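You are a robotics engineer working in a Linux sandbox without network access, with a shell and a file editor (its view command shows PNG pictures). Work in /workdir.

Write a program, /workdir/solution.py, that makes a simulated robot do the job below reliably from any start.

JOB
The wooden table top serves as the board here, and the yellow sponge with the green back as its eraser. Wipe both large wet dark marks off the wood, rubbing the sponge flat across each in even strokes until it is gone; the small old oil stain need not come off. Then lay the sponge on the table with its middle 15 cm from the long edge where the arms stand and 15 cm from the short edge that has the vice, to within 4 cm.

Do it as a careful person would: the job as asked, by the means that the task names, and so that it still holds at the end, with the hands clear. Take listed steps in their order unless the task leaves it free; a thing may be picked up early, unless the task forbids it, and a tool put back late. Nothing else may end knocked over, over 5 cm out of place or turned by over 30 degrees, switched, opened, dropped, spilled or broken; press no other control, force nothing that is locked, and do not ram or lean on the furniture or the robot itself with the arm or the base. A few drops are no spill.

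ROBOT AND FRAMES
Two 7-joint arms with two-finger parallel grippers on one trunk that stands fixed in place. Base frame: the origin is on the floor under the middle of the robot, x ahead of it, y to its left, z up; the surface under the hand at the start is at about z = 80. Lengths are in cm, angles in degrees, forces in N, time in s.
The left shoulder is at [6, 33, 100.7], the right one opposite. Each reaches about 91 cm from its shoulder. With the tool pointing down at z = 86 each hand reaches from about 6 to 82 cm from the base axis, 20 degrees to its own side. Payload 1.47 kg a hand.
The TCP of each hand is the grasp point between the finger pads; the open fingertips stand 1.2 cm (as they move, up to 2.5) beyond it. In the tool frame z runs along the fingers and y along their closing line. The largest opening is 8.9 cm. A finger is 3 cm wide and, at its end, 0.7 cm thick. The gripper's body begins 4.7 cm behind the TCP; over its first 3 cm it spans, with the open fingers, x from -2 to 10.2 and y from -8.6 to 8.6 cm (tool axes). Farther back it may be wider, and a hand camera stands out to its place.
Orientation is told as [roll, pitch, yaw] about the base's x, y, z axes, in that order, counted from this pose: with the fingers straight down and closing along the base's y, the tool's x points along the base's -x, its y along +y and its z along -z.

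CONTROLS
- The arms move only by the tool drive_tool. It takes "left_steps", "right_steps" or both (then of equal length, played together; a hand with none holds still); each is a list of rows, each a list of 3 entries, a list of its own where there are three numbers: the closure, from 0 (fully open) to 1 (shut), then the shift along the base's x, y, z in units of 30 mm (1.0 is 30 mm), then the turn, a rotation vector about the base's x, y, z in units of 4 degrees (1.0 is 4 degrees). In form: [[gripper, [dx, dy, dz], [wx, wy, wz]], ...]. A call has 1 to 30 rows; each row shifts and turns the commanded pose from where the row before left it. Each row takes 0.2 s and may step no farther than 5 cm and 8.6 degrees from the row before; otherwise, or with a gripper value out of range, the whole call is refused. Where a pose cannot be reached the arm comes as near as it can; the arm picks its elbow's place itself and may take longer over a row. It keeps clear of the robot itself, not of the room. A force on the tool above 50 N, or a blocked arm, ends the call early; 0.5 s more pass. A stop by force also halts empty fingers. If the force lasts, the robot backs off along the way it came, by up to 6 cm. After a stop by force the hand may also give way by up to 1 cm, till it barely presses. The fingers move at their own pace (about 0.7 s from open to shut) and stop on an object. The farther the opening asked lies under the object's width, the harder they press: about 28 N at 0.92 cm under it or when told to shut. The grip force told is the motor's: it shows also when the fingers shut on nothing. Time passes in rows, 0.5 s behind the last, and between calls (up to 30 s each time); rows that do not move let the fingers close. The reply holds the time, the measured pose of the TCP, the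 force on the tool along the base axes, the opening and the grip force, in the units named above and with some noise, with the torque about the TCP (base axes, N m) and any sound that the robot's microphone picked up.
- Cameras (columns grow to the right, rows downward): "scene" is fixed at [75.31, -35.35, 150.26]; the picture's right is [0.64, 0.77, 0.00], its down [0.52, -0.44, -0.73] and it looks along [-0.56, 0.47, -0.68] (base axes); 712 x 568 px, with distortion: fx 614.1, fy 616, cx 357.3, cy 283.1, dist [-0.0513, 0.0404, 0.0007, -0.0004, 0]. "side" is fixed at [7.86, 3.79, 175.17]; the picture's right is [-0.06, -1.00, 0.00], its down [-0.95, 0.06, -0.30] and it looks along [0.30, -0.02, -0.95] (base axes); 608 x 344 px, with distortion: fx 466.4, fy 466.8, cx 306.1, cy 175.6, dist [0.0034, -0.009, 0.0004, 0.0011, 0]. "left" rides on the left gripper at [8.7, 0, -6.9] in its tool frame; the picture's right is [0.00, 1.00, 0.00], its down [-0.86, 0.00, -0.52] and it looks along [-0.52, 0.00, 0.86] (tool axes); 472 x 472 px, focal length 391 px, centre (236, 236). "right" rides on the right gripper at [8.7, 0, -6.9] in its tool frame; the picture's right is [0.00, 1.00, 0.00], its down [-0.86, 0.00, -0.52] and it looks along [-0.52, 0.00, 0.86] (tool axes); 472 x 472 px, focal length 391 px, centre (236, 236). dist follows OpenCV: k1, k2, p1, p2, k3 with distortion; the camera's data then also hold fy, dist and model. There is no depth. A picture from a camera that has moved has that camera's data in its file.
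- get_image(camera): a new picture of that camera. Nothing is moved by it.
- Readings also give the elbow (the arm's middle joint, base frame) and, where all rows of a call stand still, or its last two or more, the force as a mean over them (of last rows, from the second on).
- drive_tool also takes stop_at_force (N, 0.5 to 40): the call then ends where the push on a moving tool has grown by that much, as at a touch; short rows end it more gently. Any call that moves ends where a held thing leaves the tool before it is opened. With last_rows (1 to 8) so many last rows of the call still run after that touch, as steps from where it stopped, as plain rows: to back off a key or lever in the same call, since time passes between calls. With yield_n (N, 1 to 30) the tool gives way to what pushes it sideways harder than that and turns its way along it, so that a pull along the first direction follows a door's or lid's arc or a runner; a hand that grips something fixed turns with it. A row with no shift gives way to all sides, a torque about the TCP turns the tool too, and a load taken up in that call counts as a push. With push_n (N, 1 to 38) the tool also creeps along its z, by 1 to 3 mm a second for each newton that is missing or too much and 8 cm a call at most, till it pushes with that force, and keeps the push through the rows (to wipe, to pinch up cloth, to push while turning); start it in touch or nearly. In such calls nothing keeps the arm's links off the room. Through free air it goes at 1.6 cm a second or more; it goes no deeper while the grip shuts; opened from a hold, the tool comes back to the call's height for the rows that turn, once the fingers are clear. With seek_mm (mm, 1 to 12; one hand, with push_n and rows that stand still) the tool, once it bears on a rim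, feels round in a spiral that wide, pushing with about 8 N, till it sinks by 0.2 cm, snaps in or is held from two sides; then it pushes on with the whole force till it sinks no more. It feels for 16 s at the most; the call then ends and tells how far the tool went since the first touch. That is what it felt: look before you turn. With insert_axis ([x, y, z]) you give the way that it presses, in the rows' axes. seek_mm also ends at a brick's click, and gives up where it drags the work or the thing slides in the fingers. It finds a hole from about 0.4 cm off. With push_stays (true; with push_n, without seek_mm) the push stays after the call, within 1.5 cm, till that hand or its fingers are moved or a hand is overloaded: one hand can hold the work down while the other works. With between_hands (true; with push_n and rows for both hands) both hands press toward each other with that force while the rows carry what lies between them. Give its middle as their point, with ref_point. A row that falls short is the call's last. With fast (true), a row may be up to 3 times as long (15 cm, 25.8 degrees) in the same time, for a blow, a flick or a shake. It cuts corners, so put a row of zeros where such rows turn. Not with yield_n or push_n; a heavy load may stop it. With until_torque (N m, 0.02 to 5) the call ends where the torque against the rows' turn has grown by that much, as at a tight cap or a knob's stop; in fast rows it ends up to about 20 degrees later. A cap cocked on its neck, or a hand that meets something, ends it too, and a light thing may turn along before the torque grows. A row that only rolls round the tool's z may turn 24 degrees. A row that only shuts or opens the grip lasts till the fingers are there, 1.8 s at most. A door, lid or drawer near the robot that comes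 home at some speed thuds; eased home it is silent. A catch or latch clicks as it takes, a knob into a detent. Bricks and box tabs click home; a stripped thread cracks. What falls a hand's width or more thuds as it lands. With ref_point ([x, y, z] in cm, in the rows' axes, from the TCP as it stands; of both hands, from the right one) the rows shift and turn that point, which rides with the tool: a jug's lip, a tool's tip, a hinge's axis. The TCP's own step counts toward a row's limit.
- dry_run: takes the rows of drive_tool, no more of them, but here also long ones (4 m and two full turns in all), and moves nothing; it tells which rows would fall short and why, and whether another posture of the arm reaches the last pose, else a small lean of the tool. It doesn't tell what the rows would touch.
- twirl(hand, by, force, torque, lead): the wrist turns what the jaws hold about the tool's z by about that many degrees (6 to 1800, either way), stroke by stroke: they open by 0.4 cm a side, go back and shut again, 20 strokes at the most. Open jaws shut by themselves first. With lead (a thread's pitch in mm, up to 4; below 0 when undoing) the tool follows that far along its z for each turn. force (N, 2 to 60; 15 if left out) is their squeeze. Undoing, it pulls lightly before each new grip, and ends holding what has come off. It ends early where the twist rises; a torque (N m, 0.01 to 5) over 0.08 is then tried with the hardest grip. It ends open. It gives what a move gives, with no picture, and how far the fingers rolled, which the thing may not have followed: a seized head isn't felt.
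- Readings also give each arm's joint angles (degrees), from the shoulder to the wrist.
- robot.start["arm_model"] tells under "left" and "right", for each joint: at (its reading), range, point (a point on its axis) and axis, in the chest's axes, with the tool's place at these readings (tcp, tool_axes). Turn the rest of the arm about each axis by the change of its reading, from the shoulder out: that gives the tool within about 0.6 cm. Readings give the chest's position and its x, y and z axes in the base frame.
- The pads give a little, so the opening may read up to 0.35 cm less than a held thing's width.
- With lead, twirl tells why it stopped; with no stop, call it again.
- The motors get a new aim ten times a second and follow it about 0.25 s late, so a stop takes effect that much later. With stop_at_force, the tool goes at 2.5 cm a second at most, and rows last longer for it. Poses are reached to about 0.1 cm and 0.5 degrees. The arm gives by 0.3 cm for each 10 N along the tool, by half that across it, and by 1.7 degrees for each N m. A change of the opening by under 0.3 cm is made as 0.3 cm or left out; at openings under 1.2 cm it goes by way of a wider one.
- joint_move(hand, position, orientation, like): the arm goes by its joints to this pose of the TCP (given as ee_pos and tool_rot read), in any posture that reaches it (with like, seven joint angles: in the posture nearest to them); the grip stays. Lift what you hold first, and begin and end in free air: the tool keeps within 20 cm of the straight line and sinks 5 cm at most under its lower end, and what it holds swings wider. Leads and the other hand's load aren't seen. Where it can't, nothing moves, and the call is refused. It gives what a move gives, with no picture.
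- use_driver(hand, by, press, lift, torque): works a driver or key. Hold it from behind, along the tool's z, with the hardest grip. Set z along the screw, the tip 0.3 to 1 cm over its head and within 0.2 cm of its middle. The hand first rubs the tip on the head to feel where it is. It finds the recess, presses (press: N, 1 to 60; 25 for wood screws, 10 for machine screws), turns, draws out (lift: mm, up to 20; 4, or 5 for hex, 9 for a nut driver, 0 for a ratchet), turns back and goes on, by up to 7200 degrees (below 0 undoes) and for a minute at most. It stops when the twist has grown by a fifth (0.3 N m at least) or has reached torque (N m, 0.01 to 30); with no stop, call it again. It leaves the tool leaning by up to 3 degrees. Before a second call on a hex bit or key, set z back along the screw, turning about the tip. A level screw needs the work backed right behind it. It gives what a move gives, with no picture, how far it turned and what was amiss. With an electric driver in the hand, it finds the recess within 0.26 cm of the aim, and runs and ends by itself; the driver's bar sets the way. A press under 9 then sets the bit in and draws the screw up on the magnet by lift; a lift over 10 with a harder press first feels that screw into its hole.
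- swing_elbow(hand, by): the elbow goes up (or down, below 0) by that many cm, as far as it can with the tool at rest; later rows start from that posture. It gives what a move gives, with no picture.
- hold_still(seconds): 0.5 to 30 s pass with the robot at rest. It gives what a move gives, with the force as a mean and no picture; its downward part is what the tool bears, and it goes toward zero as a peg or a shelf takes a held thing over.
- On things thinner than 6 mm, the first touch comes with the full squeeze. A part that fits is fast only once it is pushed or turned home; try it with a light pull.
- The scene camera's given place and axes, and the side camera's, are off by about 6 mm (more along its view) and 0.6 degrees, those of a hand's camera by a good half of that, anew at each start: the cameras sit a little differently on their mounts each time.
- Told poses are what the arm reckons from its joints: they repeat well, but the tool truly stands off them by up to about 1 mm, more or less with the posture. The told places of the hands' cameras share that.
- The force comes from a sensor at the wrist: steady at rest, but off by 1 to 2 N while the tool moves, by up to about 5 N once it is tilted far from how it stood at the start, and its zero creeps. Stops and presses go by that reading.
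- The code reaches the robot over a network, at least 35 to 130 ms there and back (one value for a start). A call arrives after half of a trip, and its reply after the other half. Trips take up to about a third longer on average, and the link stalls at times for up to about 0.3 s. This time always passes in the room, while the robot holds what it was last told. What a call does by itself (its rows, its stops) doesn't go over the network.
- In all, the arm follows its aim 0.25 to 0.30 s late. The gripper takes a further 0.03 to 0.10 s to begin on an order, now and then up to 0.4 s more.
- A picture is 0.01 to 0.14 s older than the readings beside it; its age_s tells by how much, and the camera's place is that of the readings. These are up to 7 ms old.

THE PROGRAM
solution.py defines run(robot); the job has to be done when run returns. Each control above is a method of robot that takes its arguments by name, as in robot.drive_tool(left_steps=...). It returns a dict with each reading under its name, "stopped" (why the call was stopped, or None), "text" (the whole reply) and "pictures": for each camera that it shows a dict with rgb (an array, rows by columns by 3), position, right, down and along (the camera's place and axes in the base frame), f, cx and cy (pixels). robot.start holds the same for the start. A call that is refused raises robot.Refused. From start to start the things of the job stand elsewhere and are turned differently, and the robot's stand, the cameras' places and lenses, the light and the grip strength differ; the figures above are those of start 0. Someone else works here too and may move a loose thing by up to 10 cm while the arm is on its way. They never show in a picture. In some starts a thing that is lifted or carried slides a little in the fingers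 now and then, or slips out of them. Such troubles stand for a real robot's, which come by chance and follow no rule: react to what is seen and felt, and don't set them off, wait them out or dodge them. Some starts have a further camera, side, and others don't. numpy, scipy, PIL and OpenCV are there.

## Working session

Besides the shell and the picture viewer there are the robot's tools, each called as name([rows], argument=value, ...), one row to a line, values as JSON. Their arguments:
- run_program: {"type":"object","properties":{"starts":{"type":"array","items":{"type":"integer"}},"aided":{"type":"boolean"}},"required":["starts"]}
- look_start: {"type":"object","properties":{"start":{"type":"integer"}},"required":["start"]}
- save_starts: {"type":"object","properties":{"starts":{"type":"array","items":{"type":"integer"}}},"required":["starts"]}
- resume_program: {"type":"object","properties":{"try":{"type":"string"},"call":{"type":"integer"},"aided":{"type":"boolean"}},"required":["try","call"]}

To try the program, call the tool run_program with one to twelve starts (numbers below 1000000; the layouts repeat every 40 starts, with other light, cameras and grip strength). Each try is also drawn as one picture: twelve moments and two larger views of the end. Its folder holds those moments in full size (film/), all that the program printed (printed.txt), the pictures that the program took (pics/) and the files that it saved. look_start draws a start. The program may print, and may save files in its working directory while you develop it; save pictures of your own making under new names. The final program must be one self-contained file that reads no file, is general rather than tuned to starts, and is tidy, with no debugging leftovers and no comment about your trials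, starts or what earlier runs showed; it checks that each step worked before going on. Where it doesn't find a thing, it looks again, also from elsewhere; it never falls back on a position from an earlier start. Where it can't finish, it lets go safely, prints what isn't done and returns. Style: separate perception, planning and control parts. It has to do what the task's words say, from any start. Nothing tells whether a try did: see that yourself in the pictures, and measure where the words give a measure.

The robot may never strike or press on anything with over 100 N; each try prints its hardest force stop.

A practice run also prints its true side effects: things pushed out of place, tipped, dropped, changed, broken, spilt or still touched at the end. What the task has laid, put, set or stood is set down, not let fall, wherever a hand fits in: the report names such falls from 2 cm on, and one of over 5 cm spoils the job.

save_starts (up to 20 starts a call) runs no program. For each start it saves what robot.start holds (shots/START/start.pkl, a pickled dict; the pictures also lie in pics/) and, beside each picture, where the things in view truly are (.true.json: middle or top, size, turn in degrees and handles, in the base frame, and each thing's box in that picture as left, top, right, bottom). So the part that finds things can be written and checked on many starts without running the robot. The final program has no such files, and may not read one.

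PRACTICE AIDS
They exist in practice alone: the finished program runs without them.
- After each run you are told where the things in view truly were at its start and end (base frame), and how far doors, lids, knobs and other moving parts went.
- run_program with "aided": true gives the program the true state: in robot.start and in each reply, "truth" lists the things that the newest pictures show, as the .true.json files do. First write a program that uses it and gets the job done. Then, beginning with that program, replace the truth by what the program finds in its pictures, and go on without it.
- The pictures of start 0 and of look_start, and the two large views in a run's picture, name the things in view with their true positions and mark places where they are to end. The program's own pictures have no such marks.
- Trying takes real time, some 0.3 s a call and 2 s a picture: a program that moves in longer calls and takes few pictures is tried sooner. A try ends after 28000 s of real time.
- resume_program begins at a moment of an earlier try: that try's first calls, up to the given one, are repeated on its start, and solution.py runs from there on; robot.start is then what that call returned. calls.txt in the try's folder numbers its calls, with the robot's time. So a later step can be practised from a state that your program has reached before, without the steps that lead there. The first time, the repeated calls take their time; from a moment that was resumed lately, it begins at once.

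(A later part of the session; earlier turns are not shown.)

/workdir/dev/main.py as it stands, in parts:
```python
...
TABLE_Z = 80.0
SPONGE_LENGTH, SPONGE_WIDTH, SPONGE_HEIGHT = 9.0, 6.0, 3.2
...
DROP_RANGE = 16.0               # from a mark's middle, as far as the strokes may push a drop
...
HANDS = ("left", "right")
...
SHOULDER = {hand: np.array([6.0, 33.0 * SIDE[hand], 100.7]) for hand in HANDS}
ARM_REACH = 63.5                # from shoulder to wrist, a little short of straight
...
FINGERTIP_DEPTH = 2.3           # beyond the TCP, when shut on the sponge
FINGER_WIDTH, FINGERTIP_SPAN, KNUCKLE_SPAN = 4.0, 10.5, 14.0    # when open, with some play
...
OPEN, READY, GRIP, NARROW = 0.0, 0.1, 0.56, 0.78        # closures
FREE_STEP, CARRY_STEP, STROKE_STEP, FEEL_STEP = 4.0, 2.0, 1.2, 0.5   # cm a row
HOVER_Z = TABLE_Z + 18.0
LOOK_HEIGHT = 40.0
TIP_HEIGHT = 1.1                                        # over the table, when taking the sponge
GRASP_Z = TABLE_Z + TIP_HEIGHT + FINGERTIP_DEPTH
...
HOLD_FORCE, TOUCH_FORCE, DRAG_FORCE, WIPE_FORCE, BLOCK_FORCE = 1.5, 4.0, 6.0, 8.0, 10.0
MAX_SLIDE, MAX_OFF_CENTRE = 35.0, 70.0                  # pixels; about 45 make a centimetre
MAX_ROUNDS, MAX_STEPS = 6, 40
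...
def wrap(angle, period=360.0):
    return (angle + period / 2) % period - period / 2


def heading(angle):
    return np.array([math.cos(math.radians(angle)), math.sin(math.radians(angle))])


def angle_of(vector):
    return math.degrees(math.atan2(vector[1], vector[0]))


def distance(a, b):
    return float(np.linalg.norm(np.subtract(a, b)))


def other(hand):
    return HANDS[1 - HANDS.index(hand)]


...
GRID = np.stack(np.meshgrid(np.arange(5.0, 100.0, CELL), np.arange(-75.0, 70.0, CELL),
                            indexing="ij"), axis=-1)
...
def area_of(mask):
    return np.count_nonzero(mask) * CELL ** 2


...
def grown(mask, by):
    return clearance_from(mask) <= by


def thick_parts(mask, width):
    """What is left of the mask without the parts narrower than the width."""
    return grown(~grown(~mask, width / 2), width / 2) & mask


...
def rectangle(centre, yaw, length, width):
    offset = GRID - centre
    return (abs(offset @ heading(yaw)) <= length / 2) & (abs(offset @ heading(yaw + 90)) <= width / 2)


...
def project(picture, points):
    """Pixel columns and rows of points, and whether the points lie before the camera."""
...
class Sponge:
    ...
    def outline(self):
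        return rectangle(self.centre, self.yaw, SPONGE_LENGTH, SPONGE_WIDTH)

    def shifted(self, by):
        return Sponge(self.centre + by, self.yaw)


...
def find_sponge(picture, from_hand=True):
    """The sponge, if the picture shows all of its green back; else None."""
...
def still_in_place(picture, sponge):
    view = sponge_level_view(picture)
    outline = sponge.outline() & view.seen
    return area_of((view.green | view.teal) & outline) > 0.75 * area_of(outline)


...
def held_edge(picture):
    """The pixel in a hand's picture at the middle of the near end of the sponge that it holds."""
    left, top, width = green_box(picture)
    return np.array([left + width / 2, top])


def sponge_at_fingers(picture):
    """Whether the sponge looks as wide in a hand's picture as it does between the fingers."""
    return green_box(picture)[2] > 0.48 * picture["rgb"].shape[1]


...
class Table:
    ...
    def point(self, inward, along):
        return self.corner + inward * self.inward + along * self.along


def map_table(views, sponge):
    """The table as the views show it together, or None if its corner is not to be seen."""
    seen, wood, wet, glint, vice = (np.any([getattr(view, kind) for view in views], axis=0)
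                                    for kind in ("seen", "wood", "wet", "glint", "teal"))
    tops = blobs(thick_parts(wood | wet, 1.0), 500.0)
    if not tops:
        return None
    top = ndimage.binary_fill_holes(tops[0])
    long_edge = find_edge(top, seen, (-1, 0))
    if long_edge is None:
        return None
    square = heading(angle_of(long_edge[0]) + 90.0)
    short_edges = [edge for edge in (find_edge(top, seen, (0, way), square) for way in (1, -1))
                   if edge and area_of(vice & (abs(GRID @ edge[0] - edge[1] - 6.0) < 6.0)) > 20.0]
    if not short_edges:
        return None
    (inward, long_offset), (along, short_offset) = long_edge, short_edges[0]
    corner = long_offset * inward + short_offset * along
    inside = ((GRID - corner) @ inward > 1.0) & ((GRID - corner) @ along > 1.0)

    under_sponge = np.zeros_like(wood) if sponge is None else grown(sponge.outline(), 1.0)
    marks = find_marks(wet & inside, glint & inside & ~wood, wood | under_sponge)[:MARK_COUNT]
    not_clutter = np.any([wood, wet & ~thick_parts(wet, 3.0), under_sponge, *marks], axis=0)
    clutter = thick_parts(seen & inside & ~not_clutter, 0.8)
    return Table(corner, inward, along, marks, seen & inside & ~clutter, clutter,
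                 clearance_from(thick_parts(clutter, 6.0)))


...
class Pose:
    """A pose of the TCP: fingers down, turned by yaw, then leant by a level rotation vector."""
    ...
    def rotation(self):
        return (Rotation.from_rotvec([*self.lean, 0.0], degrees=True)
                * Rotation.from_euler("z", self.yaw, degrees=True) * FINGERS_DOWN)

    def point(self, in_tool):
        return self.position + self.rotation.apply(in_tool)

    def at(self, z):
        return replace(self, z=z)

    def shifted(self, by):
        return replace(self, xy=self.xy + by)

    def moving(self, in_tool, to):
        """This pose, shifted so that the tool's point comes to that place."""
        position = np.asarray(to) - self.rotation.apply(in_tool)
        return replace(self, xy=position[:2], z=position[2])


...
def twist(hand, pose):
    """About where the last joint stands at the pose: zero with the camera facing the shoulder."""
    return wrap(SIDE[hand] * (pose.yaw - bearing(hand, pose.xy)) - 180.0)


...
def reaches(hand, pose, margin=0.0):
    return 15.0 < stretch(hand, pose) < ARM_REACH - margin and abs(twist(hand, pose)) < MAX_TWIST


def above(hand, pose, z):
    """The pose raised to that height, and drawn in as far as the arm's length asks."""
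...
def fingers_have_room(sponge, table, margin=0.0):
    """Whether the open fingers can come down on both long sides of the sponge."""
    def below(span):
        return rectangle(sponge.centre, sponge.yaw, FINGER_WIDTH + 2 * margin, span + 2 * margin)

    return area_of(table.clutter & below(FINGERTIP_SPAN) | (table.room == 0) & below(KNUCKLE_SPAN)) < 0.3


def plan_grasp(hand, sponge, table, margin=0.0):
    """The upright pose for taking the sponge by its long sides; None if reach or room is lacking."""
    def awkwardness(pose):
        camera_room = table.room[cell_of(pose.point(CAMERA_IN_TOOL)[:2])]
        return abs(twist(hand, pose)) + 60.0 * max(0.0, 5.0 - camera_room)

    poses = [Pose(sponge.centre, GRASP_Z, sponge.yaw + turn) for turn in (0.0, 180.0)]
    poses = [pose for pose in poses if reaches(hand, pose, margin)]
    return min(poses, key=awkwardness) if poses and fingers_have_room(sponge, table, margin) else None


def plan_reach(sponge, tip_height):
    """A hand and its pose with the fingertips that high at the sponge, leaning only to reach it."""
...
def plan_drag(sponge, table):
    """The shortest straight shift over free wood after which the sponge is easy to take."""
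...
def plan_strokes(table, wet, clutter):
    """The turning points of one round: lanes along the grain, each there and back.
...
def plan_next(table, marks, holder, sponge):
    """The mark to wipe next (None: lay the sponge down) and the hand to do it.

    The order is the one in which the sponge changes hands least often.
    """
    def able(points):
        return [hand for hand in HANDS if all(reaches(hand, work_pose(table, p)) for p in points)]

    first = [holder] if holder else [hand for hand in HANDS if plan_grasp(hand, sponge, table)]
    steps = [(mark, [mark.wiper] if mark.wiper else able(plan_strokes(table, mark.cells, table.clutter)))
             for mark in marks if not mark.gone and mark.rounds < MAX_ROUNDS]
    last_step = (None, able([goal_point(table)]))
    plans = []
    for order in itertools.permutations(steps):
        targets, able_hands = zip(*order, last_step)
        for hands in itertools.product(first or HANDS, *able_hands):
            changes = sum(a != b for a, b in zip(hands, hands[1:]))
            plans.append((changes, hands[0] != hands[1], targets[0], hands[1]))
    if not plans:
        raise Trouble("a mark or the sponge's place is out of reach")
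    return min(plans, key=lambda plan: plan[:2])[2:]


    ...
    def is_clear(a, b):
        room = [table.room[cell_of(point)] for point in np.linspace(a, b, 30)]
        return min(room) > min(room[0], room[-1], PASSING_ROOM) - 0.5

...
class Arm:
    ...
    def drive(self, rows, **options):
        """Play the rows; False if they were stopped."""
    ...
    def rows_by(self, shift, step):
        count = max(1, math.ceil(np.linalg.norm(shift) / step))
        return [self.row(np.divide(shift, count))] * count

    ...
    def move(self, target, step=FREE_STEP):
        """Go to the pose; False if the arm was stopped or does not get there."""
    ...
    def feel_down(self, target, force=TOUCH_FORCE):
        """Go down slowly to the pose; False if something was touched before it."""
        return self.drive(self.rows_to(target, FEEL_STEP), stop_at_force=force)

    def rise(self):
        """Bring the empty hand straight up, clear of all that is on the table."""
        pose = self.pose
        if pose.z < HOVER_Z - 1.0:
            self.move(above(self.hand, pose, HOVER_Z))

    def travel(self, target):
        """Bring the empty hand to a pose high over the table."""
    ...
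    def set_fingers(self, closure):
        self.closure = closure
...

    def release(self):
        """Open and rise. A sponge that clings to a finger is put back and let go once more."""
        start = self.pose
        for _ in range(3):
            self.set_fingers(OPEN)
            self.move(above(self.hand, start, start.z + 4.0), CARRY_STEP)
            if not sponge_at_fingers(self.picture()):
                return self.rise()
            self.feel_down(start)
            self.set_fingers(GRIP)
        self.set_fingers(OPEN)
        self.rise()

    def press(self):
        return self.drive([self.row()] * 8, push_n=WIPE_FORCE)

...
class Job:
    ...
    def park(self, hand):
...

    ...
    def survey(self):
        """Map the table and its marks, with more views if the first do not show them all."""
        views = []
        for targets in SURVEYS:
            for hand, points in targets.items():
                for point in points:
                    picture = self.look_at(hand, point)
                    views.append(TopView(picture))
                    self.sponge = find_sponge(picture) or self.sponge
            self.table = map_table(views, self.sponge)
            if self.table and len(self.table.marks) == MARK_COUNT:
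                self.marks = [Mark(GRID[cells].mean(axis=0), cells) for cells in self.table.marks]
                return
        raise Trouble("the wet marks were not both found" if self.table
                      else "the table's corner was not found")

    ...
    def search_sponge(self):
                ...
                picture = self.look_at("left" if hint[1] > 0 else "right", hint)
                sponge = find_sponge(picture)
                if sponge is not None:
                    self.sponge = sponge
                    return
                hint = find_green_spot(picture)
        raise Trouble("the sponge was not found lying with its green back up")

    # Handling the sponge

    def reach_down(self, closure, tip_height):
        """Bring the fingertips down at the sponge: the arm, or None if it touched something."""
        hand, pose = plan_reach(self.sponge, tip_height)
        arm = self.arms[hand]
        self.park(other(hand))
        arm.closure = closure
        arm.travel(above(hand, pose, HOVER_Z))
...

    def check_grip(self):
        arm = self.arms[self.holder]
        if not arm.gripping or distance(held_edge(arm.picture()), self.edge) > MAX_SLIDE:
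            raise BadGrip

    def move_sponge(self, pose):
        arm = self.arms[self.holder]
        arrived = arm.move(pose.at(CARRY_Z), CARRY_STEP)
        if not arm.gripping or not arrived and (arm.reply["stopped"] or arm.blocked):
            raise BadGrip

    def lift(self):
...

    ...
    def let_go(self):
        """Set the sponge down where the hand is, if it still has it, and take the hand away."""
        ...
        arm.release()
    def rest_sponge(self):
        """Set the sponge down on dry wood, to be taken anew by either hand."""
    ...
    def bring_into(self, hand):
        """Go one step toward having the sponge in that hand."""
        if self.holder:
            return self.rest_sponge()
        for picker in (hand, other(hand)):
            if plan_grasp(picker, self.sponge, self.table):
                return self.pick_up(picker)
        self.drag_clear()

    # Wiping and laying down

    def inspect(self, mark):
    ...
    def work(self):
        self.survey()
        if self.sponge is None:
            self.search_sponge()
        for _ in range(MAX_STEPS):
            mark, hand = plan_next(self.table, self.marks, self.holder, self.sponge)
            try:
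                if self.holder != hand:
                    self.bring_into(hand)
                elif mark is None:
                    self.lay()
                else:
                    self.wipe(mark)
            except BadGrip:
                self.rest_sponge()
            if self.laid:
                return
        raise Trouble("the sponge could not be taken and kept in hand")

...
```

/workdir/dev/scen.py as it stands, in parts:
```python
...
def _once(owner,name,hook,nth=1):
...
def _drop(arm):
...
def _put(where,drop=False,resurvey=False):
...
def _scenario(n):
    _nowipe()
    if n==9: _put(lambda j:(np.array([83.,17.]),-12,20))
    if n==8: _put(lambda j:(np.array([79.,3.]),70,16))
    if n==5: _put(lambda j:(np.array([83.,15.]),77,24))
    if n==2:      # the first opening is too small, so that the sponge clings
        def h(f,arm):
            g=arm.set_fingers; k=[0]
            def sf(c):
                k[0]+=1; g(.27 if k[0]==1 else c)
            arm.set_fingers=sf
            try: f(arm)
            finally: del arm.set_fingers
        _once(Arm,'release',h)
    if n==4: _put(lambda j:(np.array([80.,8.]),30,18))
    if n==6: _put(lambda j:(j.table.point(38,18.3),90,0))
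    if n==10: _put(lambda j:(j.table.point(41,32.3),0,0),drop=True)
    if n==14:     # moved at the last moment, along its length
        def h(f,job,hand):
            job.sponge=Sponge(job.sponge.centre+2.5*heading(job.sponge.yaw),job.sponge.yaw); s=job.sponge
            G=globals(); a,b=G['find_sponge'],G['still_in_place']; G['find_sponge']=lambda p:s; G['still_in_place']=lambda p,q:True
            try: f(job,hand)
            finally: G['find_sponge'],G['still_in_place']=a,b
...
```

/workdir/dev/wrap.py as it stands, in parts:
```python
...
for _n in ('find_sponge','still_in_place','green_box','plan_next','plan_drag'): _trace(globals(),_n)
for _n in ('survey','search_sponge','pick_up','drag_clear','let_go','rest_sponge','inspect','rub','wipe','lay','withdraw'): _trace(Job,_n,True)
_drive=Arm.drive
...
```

View /workdir/s.png

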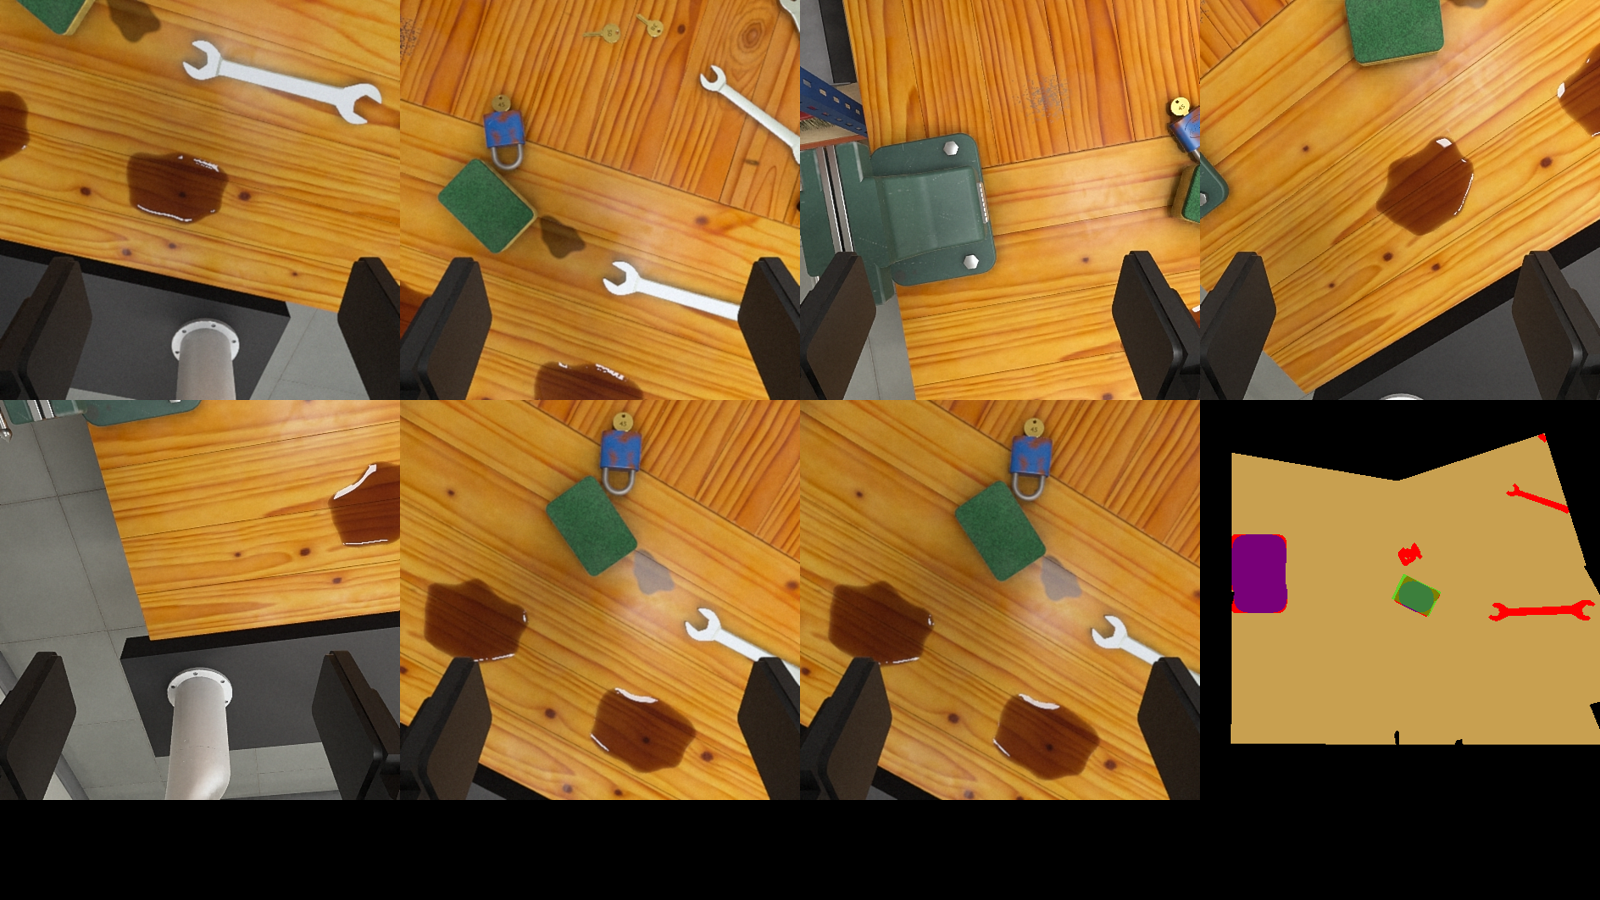

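```bash
cd /workdir; python3 - <<'EOF'
p='dev/main.py'; s=open(p).read()
def rep(a,b):
    global s
    assert s.count(a)==1,(s.count(a),a)
    s=s.replace(a,b)
rep('''                    self.sponge = find_sponge(picture) or self.sponge
            self.table''','''                    self.sponge = find_sponge(picture) or self.sponge
            if self.sponge is None:
                self.search_sponge()
            self.table''')
rep('''        self.survey()
        if self.sponge is None:
            self.search_sponge()
''','''        self.survey()
''')
rep("under_sponge = np.zeros_like(wood) if sponge is None else grown(sponge.outline(), 1.0)","under_sponge = grown(sponge.outline(), 1.0)")
open(p,'w').write(s)
EOF
awk '/^class Mark/{p=1} /planning$/{p=0} p' dev/main.py; awk 'length>100{print FILENAME": "FNR": "length": "$0}' dev/main.py; wc -l dev/main.py
```

```text
class Mark:
    """A wet mark, followed through the rounds of wiping by views from one place."""
    centre: np.ndarray
    cells: np.ndarray                           # mask of where the wood is or has been wet
    wiper: str = None                           # the hand that has begun on it
    views: list = field(default_factory=list)   # before the first round, and after each
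    gone: bool = False

    @property
    def rounds(self):
        return len(self.views) - 1

    def begin(self, view, wiper):
        self.views, self.wiper = [view], wiper
        for patch in find_marks(view.wet, view.glint, view.wood):
            if (patch & self.cells).any():
                self.cells = self.cells | patch

    def things_near(self):
        view = self.views[-1]
        return thick_parts(view.seen & ~view.wood & ~view.wet & ~grown(self.cells, 1.5), 1.0)

    def judge(self, latest):
        """Take in the view after a round.

        The mark is gone when nothing dark is left of it, no drop has been pushed out of it,
        and the round has made no more difference to the wood.
        """
        first, previous = self.views[0], self.views[-1]
        self.views.append(latest)
        common = first.seen & previous.seen & latest.seen
        inside = grown(self.cells, 0.6) & common
        bare = ~grown(~first.wood | ~(latest.wood | latest.wet | latest.glint), 0.4)
        around = (np.linalg.norm(GRID - self.centre, axis=-1) < DROP_RANGE) & ~inside & common & bare
        if area_of(inside) < 0.9 * area_of(self.cells) or area_of(around) < 20.0:
            return
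        darker = (brightening(first, latest, around)[1] < -0.18) & around
        drops = [blob for blob in blobs(darker, 0.1) if area_of(blob) < MARK_AREA[0]]
        ratio, sure = brightening(previous, latest, around)
        changed = ratio[inside].mean() > 0.012 or area_of(((sure > 0.12) | (sure < -0.18)) & inside) > 0.1
        self.gone = not (drops or changed or (thick_parts(latest.wet, 1.8) & inside).any())
        self.cells = np.any([self.cells, *drops], axis=0)


dev/main.py: 131: 102:     return (abs(offset @ heading(yaw)) <= length / 2) & (abs(offset @ heading(yaw + 90)) <= width / 2)
dev/main.py: 142: 102:     x, y = (offset @ np.asarray(picture[axis]) / np.maximum(depth, 1.0) for axis in ("right", "down"))
dev/main.py: 150: 103:     return picture["f"] * x + picture["cx"], picture.get("fy", picture["f"]) * y + picture["cy"], ahead
dev/main.py: 212: 101:             sponge = Sponge(points.mean(axis=0), angle_of(np.linalg.eigh(np.cov(points.T))[1][:, 1]))
dev/main.py: 383: 101:         around = (np.linalg.norm(GRID - self.centre, axis=-1) < DROP_RANGE) & ~inside & common & bare
dev/main.py: 389: 106:         changed = ratio[inside].mean() > 0.012 or area_of(((sure > 0.12) | (sure < -0.18)) & inside) > 0.1
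dev/main.py: 487: 105:     return area_of(table.clutter & below(FINGERTIP_SPAN) | (table.room == 0) & below(KNUCKLE_SPAN)) < 0.3
dev/main.py: 491: 101:     """The upright pose for taking the sponge by its long sides; None if reach or room is lacking."""
dev/main.py: 498: 102:     return min(poses, key=awkwardness) if poses and fingers_have_room(sponge, table, margin) else None
dev/main.py: 509: 105:         pose = pose.moving([0.0, 0.0, FINGERTIP_DEPTH], [*sponge.centre, TABLE_Z + max(tip_height, dip)])
dev/main.py: 539: 102:         in_the_way = clutter & rectangle(table.point(*middle), angle_of(table.inward), *(swept + 1.0))
dev/main.py: 557: 105:     steps = [(mark, [mark.wiper] if mark.wiper else able(plan_strokes(table, mark.cells, table.clutter)))
dev/main.py: 574: 101:     easy = np.all([np.linalg.norm(GRID - SHOULDER[hand][:2], axis=-1) < ARM_REACH for hand in HANDS],
dev/main.py: 592: 102:     return next((point for point in points if is_clear(start, point) and is_clear(point, end)), start)
dev/main.py: 661: 104:         rotations = [replace(start, yaw=start.yaw + part * turn, lean=start.lean + part * tilt).rotation
991 dev/main.py
```

```bash
cd /workdir; python3 - <<'EOF'
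import re
p='dev/main.py'; s=open(p).read()
def rep(a,b):
    global s
    assert s.count(a)==1,(s.count(a),a)
    s=s.replace(a,b)
def between(a,b,new):
    global s
    assert s.count(a)==1 and s.count(b)==1,(a,b)
    i,j=s.index(a),s.index(b); s=s[:i]+new+s[j:]
rep('''    offset = GRID - centre
    return (abs(offset @ heading(yaw)) <= length / 2) & (abs(offset @ heading(yaw + 90)) <= width / 2)
''','''    along, across = (abs((GRID - centre) @ heading(angle)) for angle in (yaw, yaw + 90.0))
    return (along <= length / 2) & (across <= width / 2)


def disc(centre, radius):
    return np.linalg.norm(GRID - centre, axis=-1) < radius
''')
rep('''    x, y = (offset @ np.asarray(picture[axis]) / np.maximum(depth, 1.0) for axis in ("right", "down"))
''','''    x = offset @ np.asarray(picture["right"]) / np.maximum(depth, 1.0)
    y = offset @ np.asarray(picture["down"]) / np.maximum(depth, 1.0)
''')
rep('''    return picture["f"] * x + picture["cx"], picture.get("fy", picture["f"]) * y + picture["cy"], ahead
''','''    fx, fy = picture["f"], picture.get("fy", picture["f"])
    return fx * x + picture["cx"], fy * y + picture["cy"], ahead
''')
rep('''            sponge = Sponge(points.mean(axis=0), angle_of(np.linalg.eigh(np.cov(points.T))[1][:, 1]))
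''','''            long_axis = np.linalg.eigh(np.cov(points.T))[1][:, 1]
            sponge = Sponge(points.mean(axis=0), angle_of(long_axis))
''')
rep("(np.linalg.norm(GRID - self.centre, axis=-1) < DROP_RANGE) & ~inside","disc(self.centre, DROP_RANGE) & ~inside")
rep('''        changed = ratio[inside].mean() > 0.012 or area_of(((sure > 0.12) | (sure < -0.18)) & inside) > 0.1
        self.gone = not (drops or changed or (thick_parts(latest.wet, 1.8) & inside).any())
''','''        faded = ratio[inside].mean() > 0.012
        spots_changed = area_of(((sure > 0.12) | (sure < -0.18)) & inside) > 0.1
        still_dark = (thick_parts(latest.wet, 1.8) & inside).any()
        self.gone = not (drops or faded or spots_changed or still_dark)
''')
rep('''    return area_of(table.clutter & below(FINGERTIP_SPAN) | (table.room == 0) & below(KNUCKLE_SPAN)) < 0.3
''','''    bulky = table.room == 0
    return area_of((table.clutter & below(FINGERTIP_SPAN)) | (bulky & below(KNUCKLE_SPAN))) < 0.3
''')
rep('"""The upright pose for taking the sponge by its long sides; None if reach or room is lacking."""','"""The upright pose for taking the sponge by its long sides; None without reach or room."""')
rep('''    poses = [Pose(sponge.centre, GRASP_Z, sponge.yaw + turn) for turn in (0.0, 180.0)]
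    poses = [pose for pose in poses if reaches(hand, pose, margin)]
    return min(poses, key=awkwardness) if poses and fingers_have_room(sponge, table, margin) else None
''','''    poses = [Pose(sponge.centre, GRASP_Z, sponge.yaw + turn) for turn in (0.0, 180.0)]
    poses = [pose for pose in poses if reaches(hand, pose, margin)]
    if not poses or not fingers_have_room(sponge, table, margin):
        return None
    return min(poses, key=awkwardness)
''')
rep('''        pose = pose.moving([0.0, 0.0, FINGERTIP_DEPTH], [*sponge.centre, TABLE_Z + max(tip_height, dip)])
''','''        tips = [*sponge.centre, TABLE_Z + max(tip_height, dip)]
        pose = pose.moving([0.0, 0.0, FINGERTIP_DEPTH], tips)
''')
rep('''        in_the_way = clutter & rectangle(table.point(*middle), angle_of(table.inward), *(swept + 1.0))
        if area_of(in_the_way) < 0.5:
''','''        needed = rectangle(table.point(*middle), angle_of(table.inward), *(swept + 1.0))
        if area_of(clutter & needed) < 0.5:
''')
rep('''    first = [holder] if holder else [hand for hand in HANDS if plan_grasp(hand, sponge, table)]
    steps = [(mark, [mark.wiper] if mark.wiper else able(plan_strokes(table, mark.cells, table.clutter)))
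             for mark in marks if not mark.gone and mark.rounds < MAX_ROUNDS]
''','''    def wipers(mark):
        return [mark.wiper] if mark.wiper else able(plan_strokes(table, mark.cells, table.clutter))

    first = [holder] if holder else [hand for hand in HANDS if plan_grasp(hand, sponge, table)]
    steps = [(mark, wipers(mark)) for mark in marks if not mark.gone and mark.rounds < MAX_ROUNDS]
''')
rep('''    easy = np.all([np.linalg.norm(GRID - SHOULDER[hand][:2], axis=-1) < ARM_REACH for hand in HANDS],
                  axis=0)
''','''    easy = np.all([disc(SHOULDER[hand][:2], ARM_REACH) for hand in HANDS], axis=0)
''')
rep('''    return next((point for point in points if is_clear(start, point) and is_clear(point, end)), start)
''','''    good = (point for point in points if is_clear(start, point) and is_clear(point, end))
    return next(good, start)
''')
rep('''        rotations = [replace(start, yaw=start.yaw + part * turn, lean=start.lean + part * tilt).rotation
                     for part in np.linspace(0.0, 1.0, count + 1)]
        return [self.row(shift / count, (b * a.inv()).as_rotvec(degrees=True))
                for a, b in zip(rotations, rotations[1:])]
''','''        poses = [replace(start, yaw=start.yaw + part * turn, lean=start.lean + part * tilt)
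                 for part in np.linspace(0.0, 1.0, count + 1)]
        return [self.row(shift / count, (b.rotation * a.rotation.inv()).as_rotvec(degrees=True))
                for a, b in zip(poses, poses[1:])]
''')
between('    def release(self):','    def press(self):','''    def release(self):
        """Open and rise. A sponge that clings to a finger is put back and let go once more."""
        start = self.pose
        self.set_fingers(OPEN)
        for _ in range(3):
            self.move(above(self.hand, start, start.z + 4.0), CARRY_STEP)
            if not sponge_at_fingers(self.picture()):
                break
            self.feel_down(start)
            self.set_fingers(GRIP)
            self.set_fingers(OPEN)
        self.rise()

''')
between('    # Handling the sponge','    def check_grip(self):','''    # Freeing a sponge that lies too far away or too close to other things

    def reach_down(self, closure, tip_height):
        """The arm whose fingertips have come down at the sponge; None if something stopped them."""
        hand, pose = plan_reach(self.sponge, tip_height)
        arm = self.arms[hand]
        self.park(other(hand))
        arm.closure = closure
        arm.travel(above(hand, pose, HOVER_Z))
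        if arm.move(above(hand, pose, APPROACH_Z), CARRY_STEP) and arm.feel_down(pose):
            return arm
        arm.rise()
        return None

    def drag_by_sides(self, shift):
        arm = self.reach_down(READY, TIP_HEIGHT)
        if arm is None:
            return False
        arm.set_fingers(GRIP)
        arm.move(arm.pose.shifted(shift).at(arm.pose.z + 0.4), STROKE_STEP)
        arm.release()
        return True

    def drag_by_back(self, shift):
        arm = self.reach_down(NARROW, SPONGE_HEIGHT + 1.0)
        if arm is None:
            return False
        touched = not arm.feel_down(arm.pose.at(arm.pose.z - 2.5), DRAG_FORCE)
        if touched:
            arm.drive(arm.rows_by([*shift, 0.0], FEEL_STEP))
        arm.rise()
        return touched

    def drag_clear(self, blocked=False):
        """Draw the sponge over the wood to where it can be taken, unless it has just been moved."""
        expected = self.sponge.centre
        self.search_sponge()
        if distance(self.sponge.centre, expected) > 1.5:
            return
        shift = plan_drag(self.sponge, self.table)
        sides_free = not blocked and fingers_have_room(self.sponge, self.table)
        if (sides_free and self.drag_by_sides(shift)) or self.drag_by_back(shift):
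            self.sponge = self.sponge.shifted(shift)

    # Taking, carrying and setting down the sponge

    def aim(self, hand):
        """Look at the sponge from close above: the grasp, or None if it has to be planned anew."""
        arm, expected = self.arms[hand], self.sponge
        self.park(other(hand))
        arm.closure = READY
        arm.travel(above(hand, plan_grasp(hand, expected, self.table), HOVER_Z))
        sponge = find_sponge(arm.picture())
        if sponge is None:
            self.search_sponge()
            return None
        self.sponge = sponge
        moved = distance(sponge.centre, expected.centre) > 2.5
        return None if moved else plan_grasp(hand, sponge, self.table)

    def grip(self, hand, grasp):
        """Shut the fingers, and lift the sponge if they have it by its middle."""
        arm = self.arms[hand]
        arm.set_fingers(GRIP)
        picture = arm.picture()
        self.holder, self.edge = hand, held_edge(picture)
        column, row, _ = project(picture, grasp.point([SPONGE_LENGTH / 2, 0.0, 0.4]))
        if distance(self.edge, (column, row)) > MAX_OFF_CENTRE:
            self.let_go()
        else:
            self.lift()

    def pick_up(self, hand):
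        """Try once to take the sponge, looking again at each stage of the way down."""
        arm, grasp = self.arms[hand], self.aim(hand)
        if grasp is None:
            return
        if not (arm.move(above(hand, grasp, HOVER_Z - 3.0))
                and arm.move(above(hand, grasp, APPROACH_Z), CARRY_STEP)
                and still_in_place(arm.picture(), self.sponge)):
            arm.rise()
        elif arm.feel_down(grasp):
            self.grip(hand, grasp)
        else:
            arm.rise()
            self.drag_clear(blocked=True)

''')
rep('''        if self.holder:
            return self.rest_sponge()
        for picker in (hand, other(hand)):
            if plan_grasp(picker, self.sponge, self.table):
                return self.pick_up(picker)
        self.drag_clear()
''','''        if self.holder:
            self.rest_sponge()
        elif plan_grasp(hand, self.sponge, self.table):
            self.pick_up(hand)
        elif plan_grasp(other(hand), self.sponge, self.table):
            self.pick_up(other(hand))
        else:
            self.drag_clear()
''')
rep("HOVER_Z = TABLE_Z + 18.0\n","HOVER_Z, APPROACH_Z = TABLE_Z + 18.0, TABLE_Z + 11.0\n")
rep("if not arm.gripping or not arrived and (arm.reply[\"stopped\"] or arm.blocked):","if not arm.gripping or (not arrived and (arm.reply[\"stopped\"] or arm.blocked)):")
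open(p,'w').write(s)
EOF
awk 'length>100{print FILENAME": "FNR": "length": "$0}' dev/main.py
python3 - <<'EOF'
import ast,re,sys
s=open('/workdir/dev/main.py').read(); t=ast.parse(s)
names=set()
for n in ast.walk(t):
    if isinstance(n,(ast.FunctionDef,ast.ClassDef)): names.add(n.name)
    if isinstance(n,ast.Name) and isinstance(n.ctx,ast.Store): names.add(n.id)
    if isinstance(n,ast.alias): names.add(n.asname or n.name)
print([n for n in names if len(re.findall(r'\b'+n+r'\b',s))<2])
sys.path.insert(0,'/workdir/dev')
import numpy as np, main as M
# is the whole sponge in the usable part of the hover picture, wherever it can be grasped?
def pic(pose):
    R=pose.rotation
    return dict(position=pose.point(M.CAMERA_IN_TOOL),right=R.apply([0,1,0]),down=R.apply([-.857,0,-.515]),along=R.apply([-.515,0,.857]),f=391,cx=236,cy=236)
worst=[]
for r in (55,66,68,69,70,70.5):
  for b in (-20,):
    for yaw in range(0,360,15):
        c=M.SHOULDER['left'][:2]+r*M.heading(b); g=M.Pose(c,M.GRASP_Z,yaw)
        if not M.reaches('left',g): continue
        h=M.above('left',g,M.HOVER_Z)
        P=np.array([[*(c+a*4.8*M.heading(yaw)+k*3.3*M.heading(yaw+90)),83.2] for a in np.linspace(-1,1,9) for k in (-1,1)])
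        u,v,_=M.project(pic(h),P)
        bad=(v<3)|(u<3)|(u>469)|((v>292)&(abs(u-236)>118))
        if bad.any() or yaw==165: print(r,yaw,round(M.twist('left',g)),round(M.distance(h.xy,c),1),u.min().round(),u.max().round(),v.min().round(),v.max().round(),bad.any())
EOF
```

```text
[]
55 165 5 0.0 173.0 299.0 87.0 242.0 False
66 165 5 0.0 173.0 299.0 87.0 242.0 False
68 165 5 1.0 173.0 302.0 67.0 229.0 False
69 165 5 2.0 174.0 305.0 45.0 215.0 False
70 165 5 3.0 174.0 309.0 23.0 201.0 False
70.5 165 5 3.5 174.0 311.0 11.0 193.0 False
```

```bash
cd /workdir; python3 - <<'EOF'
p='dev/main.py'; s=open(p).read()
def rep(a,b):
    global s
    assert s.count(a)==1,(s.count(a),a)
    s=s.replace(a,b)
rep('''        if sponge is None:
            self.search_sponge()
            return None
        self.sponge = sponge
''','''        if sponge is None:
            self.drag_clear()
            return None
        self.sponge = sponge
''')
rep('''        if not (arm.move(above(hand, grasp, HOVER_Z - 3.0))
                and arm.move(above(hand, grasp, APPROACH_Z), CARRY_STEP)
                and still_in_place(arm.picture(), self.sponge)):
            arm.rise()
        elif arm.feel_down(grasp):
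            self.grip(hand, grasp)
''','''        if (arm.move(above(hand, grasp, HOVER_Z - 3.0))
                and arm.move(above(hand, grasp, APPROACH_Z), CARRY_STEP)
                and still_in_place(arm.picture(), self.sponge) and arm.feel_down(grasp)):
            self.grip(hand, grasp)
''')
rep('''    def drag_clear(self, blocked=False):
        """Draw the sponge over the wood to where it can be taken, unless it has just been moved."""
''','''    def look_and_free(self, blocked=False):
        """Look for a sponge that could not be taken; if it has not moved, draw it elsewhere."""
''')
s=s.replace('self.drag_clear(','self.look_and_free(')
open(p,'w').write(s)
p='dev/wrap.py'; s=open(p).read(); s=s.replace("'drag_clear'","'look_and_free'"); open(p,'w').write(s)
EOF
python3 - <<'EOF'
import re,glob,numpy as np
first=[];slide=[];rel=[]
for f in sorted(glob.glob('/workdir/runs/011_*/log.txt')):
    L=open(f).read().split('\n'); e=None; w=None
    for i,l in enumerate(L):
        m=re.search(r' w ([\d.]+) ',l)
        if m: w=float(m.group(1)); z=float(re.search(r'P\([^,]+,[^,]+,([\d.]+)',l).group(1))
        if 'green_box' in l:
            a=[float(x) for x in re.findall(r'[\d.]+',l.split('green_box')[1])]; p=np.array([a[0]+a[2]/2,a[1]])
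            if w>6: rel.append(a[2])
            elif z<85: e=p; first.append(p)
            else: slide.append(p-e)
print(np.array(first).T); s=np.array(slide); print(np.sort(np.linalg.norm(s,axis=1)).round()); print(s.mean(0)); print(sorted(rel))
EOF
```

```text
[[233.5 240.5 242.5 223.5 235.5 255.5 231.5 230.  246.  243.5 218.  237.
  226.5 247.5 213.5]
 [206.  207.  203.  197.  197.  201.  209.  195.  204.  203.  193.  205.
  200.  206.  210. ]]
[ 4.  5.  5.  7.  8.  9.  9.  9.  9.  9. 10. 10. 10. 10. 11. 11. 11. 11.
 11. 11. 11. 11. 11. 11. 12. 12. 12. 12. 12. 12. 12. 12. 12. 13. 13. 13.
 13. 13. 14. 14. 14. 14. 14. 14. 14. 14. 14. 14. 14. 15. 15. 15. 15. 15.
 15. 16. 16. 16. 17. 17.]
[  0.175 -11.85 ]
[185.0, 188.0, 192.0, 192.0, 193.0, 195.0, 196.0, 197.0, 197.0, 199.0, 199.0, 202.0, 203.0, 203.0, 204.0]
```

```bash
cd /workdir; python3 - <<'EOF'
p='dev/scen.py'; s=open(p).read()
s=s.replace("    if n==4: _put(","""    if n==3:      # drop mid-carry, and again before laying
        def h(f,job,pose):
            arm=job.arms[job.holder]; p=arm.pose; arm.move(replace(p,xy=(p.xy+pose.xy)/2),2); _drop(arm); return f(job,pose)
        _once(Job,'move_sponge',h,3)
        def h2(f,job):
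            _drop(job.arms[job.holder]); return f(job)
        _once(Job,'lay',h2)
    if n==12:     # the view from close above fails although the sponge has not moved
        def h(f,job,hand):
            G=globals(); a=G['find_sponge']; k=[0]
            def fs(p,*x,**y):
                k[0]+=1; return None if k[0]==1 else a(p,*x,**y)
            G['find_sponge']=fs
            try: return f(job,hand)
            finally: G['find_sponge']=a
        _once(Job,'aim',h)
    if n==4: _put(""")
s=s.replace("_put(lambda j:(np.array([83.,15.]),77,24))","_put(lambda j:(np.array([81.,15.]),77,18))")
open(p,'w').write(s)
EOF
cat dev/main.py dev/wrap.py dev/scen.py > solution.py
```

```text
(no output)
```

run_program(starts=[5,3,12,19,14,17,2], aided=true)

```text
start 5: the program ran to its end; ended at 149 s after 88 calls; force stops 0; side effects: none; picture: runs/012_start5/film.png
truly, at the start (base frame, cm): sponge middle [70.5, 17.6, 81.6]; wooden table top top [72.5, -40.0, 80.0], turned -90.0 degrees; vice jaw middle [67.0, 37.0, 87.0], slid to -0.0 (shut 0.0, open 8.0); twenty-two millimetre spanner middle [58.8, -28.9, 80.4], turned -88.0 degrees; vice screw bar middle [67.0, 44.5, 84.6], turned to -0.0 degrees (shut 0.0, open 200.0); blue padlock shackle middle [68.2, -2.1, 80.9], slid to 0.01 (shut 0.0, open 0.9); blue padlock middle [71.2, -0.8, 80.9], turned -65.0 degrees
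truly, at the end (base frame, cm): sponge middle [43.1, 23.1, 81.6]; wooden table top top [72.5, -40.0, 80.0], turned -90.0 degrees; twenty-four millimetre spanner middle [59.6, -56.5, 80.5], turned 91.0 degrees
truly, parts that move: vice jaw slides from 0 (shut) to 80 (open) mm: -0 at the start, -0 to -0 on the way, -0 at the end; vice screw bar turns from 0 (shut) to 200 (open) degrees: -0 at the start, -0 to -0 on the way, -0 at the end; blue padlock shackle slides from 0 (shut) to 9 (open) mm: 0.1 at the start, 0.1 to 0.1 on the way, 0.1 at the end; small padlock shackle slides from 0 (shut) to 8 (open) mm: 0.1 at the start, 0.1 to 0.1 on the way, 0.1 at the end; hasp turns from 0 (shut) to 175 (open) degrees: 0 at the start, 0 to 0 on the way, 0 at the end; green padlock shackle slides from 0 (shut) to 8 (open) mm: 0.1 at the start, 0.1 to 0.1 on the way, 0.1 at the end; wooden box lid turns from 0 (shut) to 105 (open) degrees: -0 at the start, -0 to -0 on the way, -0 at the end
Done: both marks are wiped off and the sponge lies on its place.

start 3: the program ran to its end; ended at 116 s after 71 calls; force stops 0; side effects: none; picture: runs/012_start3/film.png
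truly, at the start (base frame, cm): sponge middle [47.7, -6.4, 81.6]; wooden table top top [67.5, -40.0, 80.0], turned -90.0 degrees; twenty-two millimetre spanner middle [53.8, -28.9, 80.4], turned -88.0 degrees; vice jaw middle [62.0, 37.0, 87.0], slid to -0.0 (shut 0.0, open 8.0); blue padlock shackle middle [63.2, -2.1, 80.9], slid to 0.01 (shut 0.0, open 0.9); blue padlock middle [66.2, -0.8, 80.9], turned -65.0 degrees; blue padlock key middle [68.1, 0.0, 80.9], turned -65.0 degrees; seventeen millimetre spanner middle [77.1, -29.3, 80.3], turned -109.0 degrees; big padlock key middle [81.0, -8.1, 80.1], turned 20.0 degrees
truly, at the end (base frame, cm): sponge middle [38.8, 23.1, 81.6]; twenty-four millimetre spanner middle [54.6, -56.5, 80.5], turned 91.0 degrees
truly, parts that move: vice jaw slides from 0 (shut) to 80 (open) mm: -0 at the start, -0 to -0 on the way, -0 at the end; blue padlock shackle slides from 0 (shut) to 9 (open) mm: 0.1 at the start, 0.1 to 0.1 on the way, 0.1 at the end; vice screw bar turns from 0 (shut) to 200 (open) degrees: -0 at the start, -0 to -0 on the way, -0 at the end
Done: both marks are wiped off and the sponge lies on its place.

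start 12: the program ran to its end; ended at 110 s after 53 calls; force stops 0; side effects: none; picture: runs/012_start12/film.png
truly, at the start (base frame, cm): sponge middle [57.6, 0.8, 81.6]; twenty-two millimetre spanner middle [58.8, -28.9, 80.4], turned -88.0 degrees; vice jaw middle [67.0, 37.0, 87.0], slid to -0.0 (shut 0.0, open 8.0); vice screw bar middle [67.0, 44.5, 84.6], turned to -0.0 degrees (shut 0.0, open 200.0); blue padlock shackle middle [68.2, -2.1, 80.9], slid to 0.01 (shut 0.0, open 0.9); blue padlock middle [71.2, -0.8, 80.9], turned -65.0 degrees; blue padlock key middle [73.1, 0.0, 80.9], turned -65.0 degrees
truly, at the end (base frame, cm): sponge middle [43.4, 23.3, 81.6]
truly, parts that move: vice jaw slides from 0 (shut) to 80 (open) mm: -0 at the start, -0 to -0 on the way, -0 at the end; vice screw bar turns from 0 (shut) to 200 (open) degrees: -0 at the start, -0 to -0 on the way, -0 at the end; blue padlock shackle slides from 0 (shut) to 9 (open) mm: 0.1 at the start, 0.1 to 0.1 on the way, 0.1 at the end; hasp turns from 0 (shut) to 175 (open) degrees: 0 at the start, 0 to 0 on the way, 0 at the end; green padlock shackle slides from 0 (shut) to 8 (open) mm: 0.1 at the start, 0.1 to 0.1 on the way, 0.1 at the end
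Done: both marks are wiped off and the sponge lies on its place.

start 19: the program ran to its end; ended at 144 s after 83 calls; force stops 0; side effects: none; picture: runs/012_start19/film.png
truly, at the start (base frame, cm): sponge middle [58.5, 10.6, 81.6]; wooden table top top [62.5, -40.0, 80.0], turned -90.0 degrees; twenty-two millimetre spanner middle [48.8, -28.9, 80.4], turned -88.0 degrees; vice jaw middle [57.0, 37.0, 87.0], slid to -0.0 (shut 0.0, open 8.0); blue padlock shackle middle [58.2, -2.1, 80.9], slid to 0.01 (shut 0.0, open 0.9); blue padlock middle [61.2, -0.8, 80.9], turned -65.0 degrees; vice screw bar middle [57.0, 44.5, 84.6], turned to -0.0 degrees (shut 0.0, open 200.0); blue padlock key middle [63.1, 0.0, 80.9], turned -65.0 degrees; small padlock shackle middle [64.6, -38.2, 84.4], slid to 0.01 (shut 0.0, open 0.8); small padlock middle [64.6, -38.2, 81.6], turned 145.0 degrees; seventeen millimetre spanner middle [72.1, -29.3, 80.3], turned -109.0 degrees; big padlock key middle [76.0, -8.1, 80.1], turned 20.0 degrees; small padlock key middle [78.9, -13.2, 80.1], turned -20.0 degrees
truly, at the end (base frame, cm): sponge middle [34.7, 23.1, 81.6]; wooden table top top [62.5, -40.0, 80.0], turned -90.0 degrees; twenty-four millimetre spanner middle [49.6, -56.5, 80.5], turned 91.0 degrees; large lock nut middle [52.0, -75.5, 81.3], turned -90.0 degrees; vice jaw middle [57.0, 37.0, 87.0], slid to 0.0 (shut 0.0, open 8.0)
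truly, parts that move: vice jaw slides from 0 (shut) to 80 (open) mm: -0 at the start, -0 to -0 on the way, 0 at the end; blue padlock shackle slides from 0 (shut) to 9 (open) mm: 0.1 at the start, 0.1 to 0.1 on the way, 0.1 at the end; vice screw bar turns from 0 (shut) to 200 (open) degrees: -0 at the start, -0 to -0 on the way, -0 at the end; small padlock shackle slides from 0 (shut) to 8 (open) mm: 0.1 at the start, 0.1 to 0.1 on the way, 0.1 at the end; hasp turns from 0 (shut) to 175 (open) degrees: 0 at the start, 0 to 0 on the way, 0 at the end; green padlock shackle slides from 0 (shut) to 8 (open) mm: 0.1 at the start, 0.1 to 0.1 on the way, 0.1 at the end; wooden box lid turns from 0 (shut) to 105 (open) degrees: -0 at the start, -0 to -0 on the way, -0 at the end; blue padlock cylinder turns from 0 (shut) to 75 (open) degrees: -0 at the start, -0 to -0 on the way, -0 at the end
Done: both marks are wiped off and the sponge lies on its place.

start 14: the program ran to its end; ended at 82 s after 49 calls; force stops 0; side effects: none; picture: runs/012_start14/film.png
truly, at the start (base frame, cm): sponge middle [52.5, -11.7, 81.6]; twenty-two millimetre spanner middle [53.8, -28.9, 80.4], turned -88.0 degrees; vice jaw middle [62.0, 37.0, 87.0], slid to -0.0 (shut 0.0, open 8.0); blue padlock shackle middle [63.2, -2.1, 80.9], slid to 0.01 (shut 0.0, open 0.9); blue padlock middle [66.2, -0.8, 80.9], turned -65.0 degrees; vice screw bar middle [62.0, 44.5, 84.6], turned to -0.0 degrees (shut 0.0, open 200.0); blue padlock key middle [68.1, 0.0, 80.9], turned -65.0 degrees; seventeen millimetre spanner middle [77.1, -29.3, 80.3], turned -109.0 degrees
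truly, at the end (base frame, cm): sponge middle [38.3, 23.3, 81.6]; twenty-four millimetre spanner middle [54.6, -56.5, 80.5], turned 91.0 degrees
truly, parts that move: vice jaw slides from 0 (shut) to 80 (open) mm: -0 at the start, -0 to -0 on the way, -0 at the end; blue padlock shackle slides from 0 (shut) to 9 (open) mm: 0.1 at the start, 0.1 to 0.1 on the way, 0.1 at the end; vice screw bar turns from 0 (shut) to 200 (open) degrees: -0 at the start, -0 to -0 on the way, -0 at the end; hasp turns from 0 (shut) to 175 (open) degrees: 0 at the start, 0 to 0 on the way, 0 at the end; green padlock shackle slides from 0 (shut) to 8 (open) mm: 0.1 at the start, 0.1 to 0.1 on the way, 0.1 at the end; wooden box lid turns from 0 (shut) to 105 (open) degrees: -0 at the start, -0 to -0 on the way, -0 at the end
Done: both marks are wiped off and the sponge lies on its place.

start 17: the program ran to its end; ended at 85 s after 51 calls; force stops 0; side effects: none; picture: runs/012_start17/film.png
truly, at the start (base frame, cm): sponge middle [57.2, -2.2, 81.6]; wooden table top top [67.5, -40.0, 80.0], turned -90.0 degrees; twenty-two millimetre spanner middle [53.8, -28.9, 80.4], turned -88.0 degrees; blue padlock shackle middle [63.2, -2.1, 80.9], slid to 0.01 (shut 0.0, open 0.9); vice jaw middle [62.0, 37.0, 87.0], slid to -0.0 (shut 0.0, open 8.0); blue padlock middle [66.2, -0.8, 80.9], turned -65.0 degrees; blue padlock key middle [68.1, 0.0, 80.9], turned -65.0 degrees; seventeen millimetre spanner middle [77.1, -29.3, 80.3], turned -109.0 degrees; big padlock key middle [81.0, -8.1, 80.1], turned 20.0 degrees
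truly, at the end (base frame, cm): sponge middle [39.4, 23.1, 81.6]; wooden table top top [67.5, -40.0, 80.0], turned -90.0 degrees; twenty-four millimetre spanner middle [54.6, -56.5, 80.5], turned 91.0 degrees
truly, parts that move: blue padlock shackle slides from 0 (shut) to 9 (open) mm: 0.1 at the start, 0.1 to 0.1 on the way, 0.1 at the end; vice jaw slides from 0 (shut) to 80 (open) mm: -0 at the start, -0 to -0 on the way, -0 at the end; vice screw bar turns from 0 (shut) to 200 (open) degrees: -0 at the start, -0 to -0 on the way, -0 at the end; small padlock shackle slides from 0 (shut) to 8 (open) mm: 0.1 at the start, 0.1 to 0.1 on the way, 0.1 at the end
Done: both marks are wiped off and the sponge lies on its place.

start 2: the program ran to its end; ended at 61 s after 36 calls; force stops 0; side effects: sponge was laid on the spill, not wiped over it; picture: runs/012_start2/film.png
truly, at the start (base frame, cm): sponge middle [54.1, 16.6, 81.6]; wooden table top top [62.5, -35.0, 80.0], turned -90.0 degrees; twenty-two millimetre spanner middle [48.8, -23.9, 80.4], turned -88.0 degrees; blue padlock shackle middle [58.2, 2.9, 80.9], slid to 0.01 (shut 0.0, open 0.9); blue padlock middle [61.2, 4.2, 80.9], turned -65.0 degrees; blue padlock key middle [63.1, 5.0, 80.9], turned -65.0 degrees; vice jaw middle [57.0, 42.0, 87.0], slid to -0.0 (shut 0.0, open 8.0); small padlock shackle middle [64.6, -33.2, 84.4], slid to 0.01 (shut 0.0, open 0.8); small padlock middle [64.6, -33.2, 81.6], turned 145.0 degrees; seventeen millimetre spanner middle [72.1, -24.3, 80.3], turned -109.0 degrees; big padlock key middle [76.0, -3.1, 80.1], turned 20.0 degrees; vice screw bar middle [57.0, 49.5, 84.6], turned to -0.0 degrees (shut 0.0, open 200.0); small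 padlock key middle [78.9, -8.2, 80.1], turned -20.0 degrees
truly, at the end (base frame, cm): sponge middle [33.5, 27.9, 81.6]; wooden table top top [62.5, -35.0, 80.0], turned -90.0 degrees; twenty-four millimetre spanner middle [49.6, -51.5, 80.5], turned 91.0 degrees; large lock nut middle [52.0, -70.5, 81.3], turned -90.0 degrees; vice screw bar middle [57.0, 49.5, 84.6], turned to -0.0 degrees (shut 0.0, open 200.0); vice jaw middle [57.0, 42.0, 87.0], slid to -0.0 (shut 0.0, open 8.0); small lock nut middle [52.0, -79.0, 81.2], turned -90.0 degrees
truly, parts that move: blue padlock shackle slides from 0 (shut) to 9 (open) mm: 0.1 at the start, 0.1 to 0.1 on the way, 0.1 at the end; vice jaw slides from 0 (shut) to 80 (open) mm: -0 at the start, -0 to -0 on the way, -0 at the end; small padlock shackle slides from 0 (shut) to 8 (open) mm: 0.1 at the start, 0.1 to 0.1 on the way, 0.1 at the end; vice screw bar turns from 0 (shut) to 200 (open) degrees: -0 at the start, -0 to -0 on the way, -0 at the end; hasp turns from 0 (shut) to 175 (open) degrees: 0 at the start, 0 to 0 on the way, 0 at the end; green padlock shackle slides from 0 (shut) to 8 (open) mm: 0.1 at the start, 0.1 to 0.1 on the way, 0.1 at the end; wooden box lid turns from 0 (shut) to 105 (open) degrees: -0 at the start, -0 to -0 on the way, -0 at the end
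Done: both marks are wiped off and the sponge lies on its place.
```

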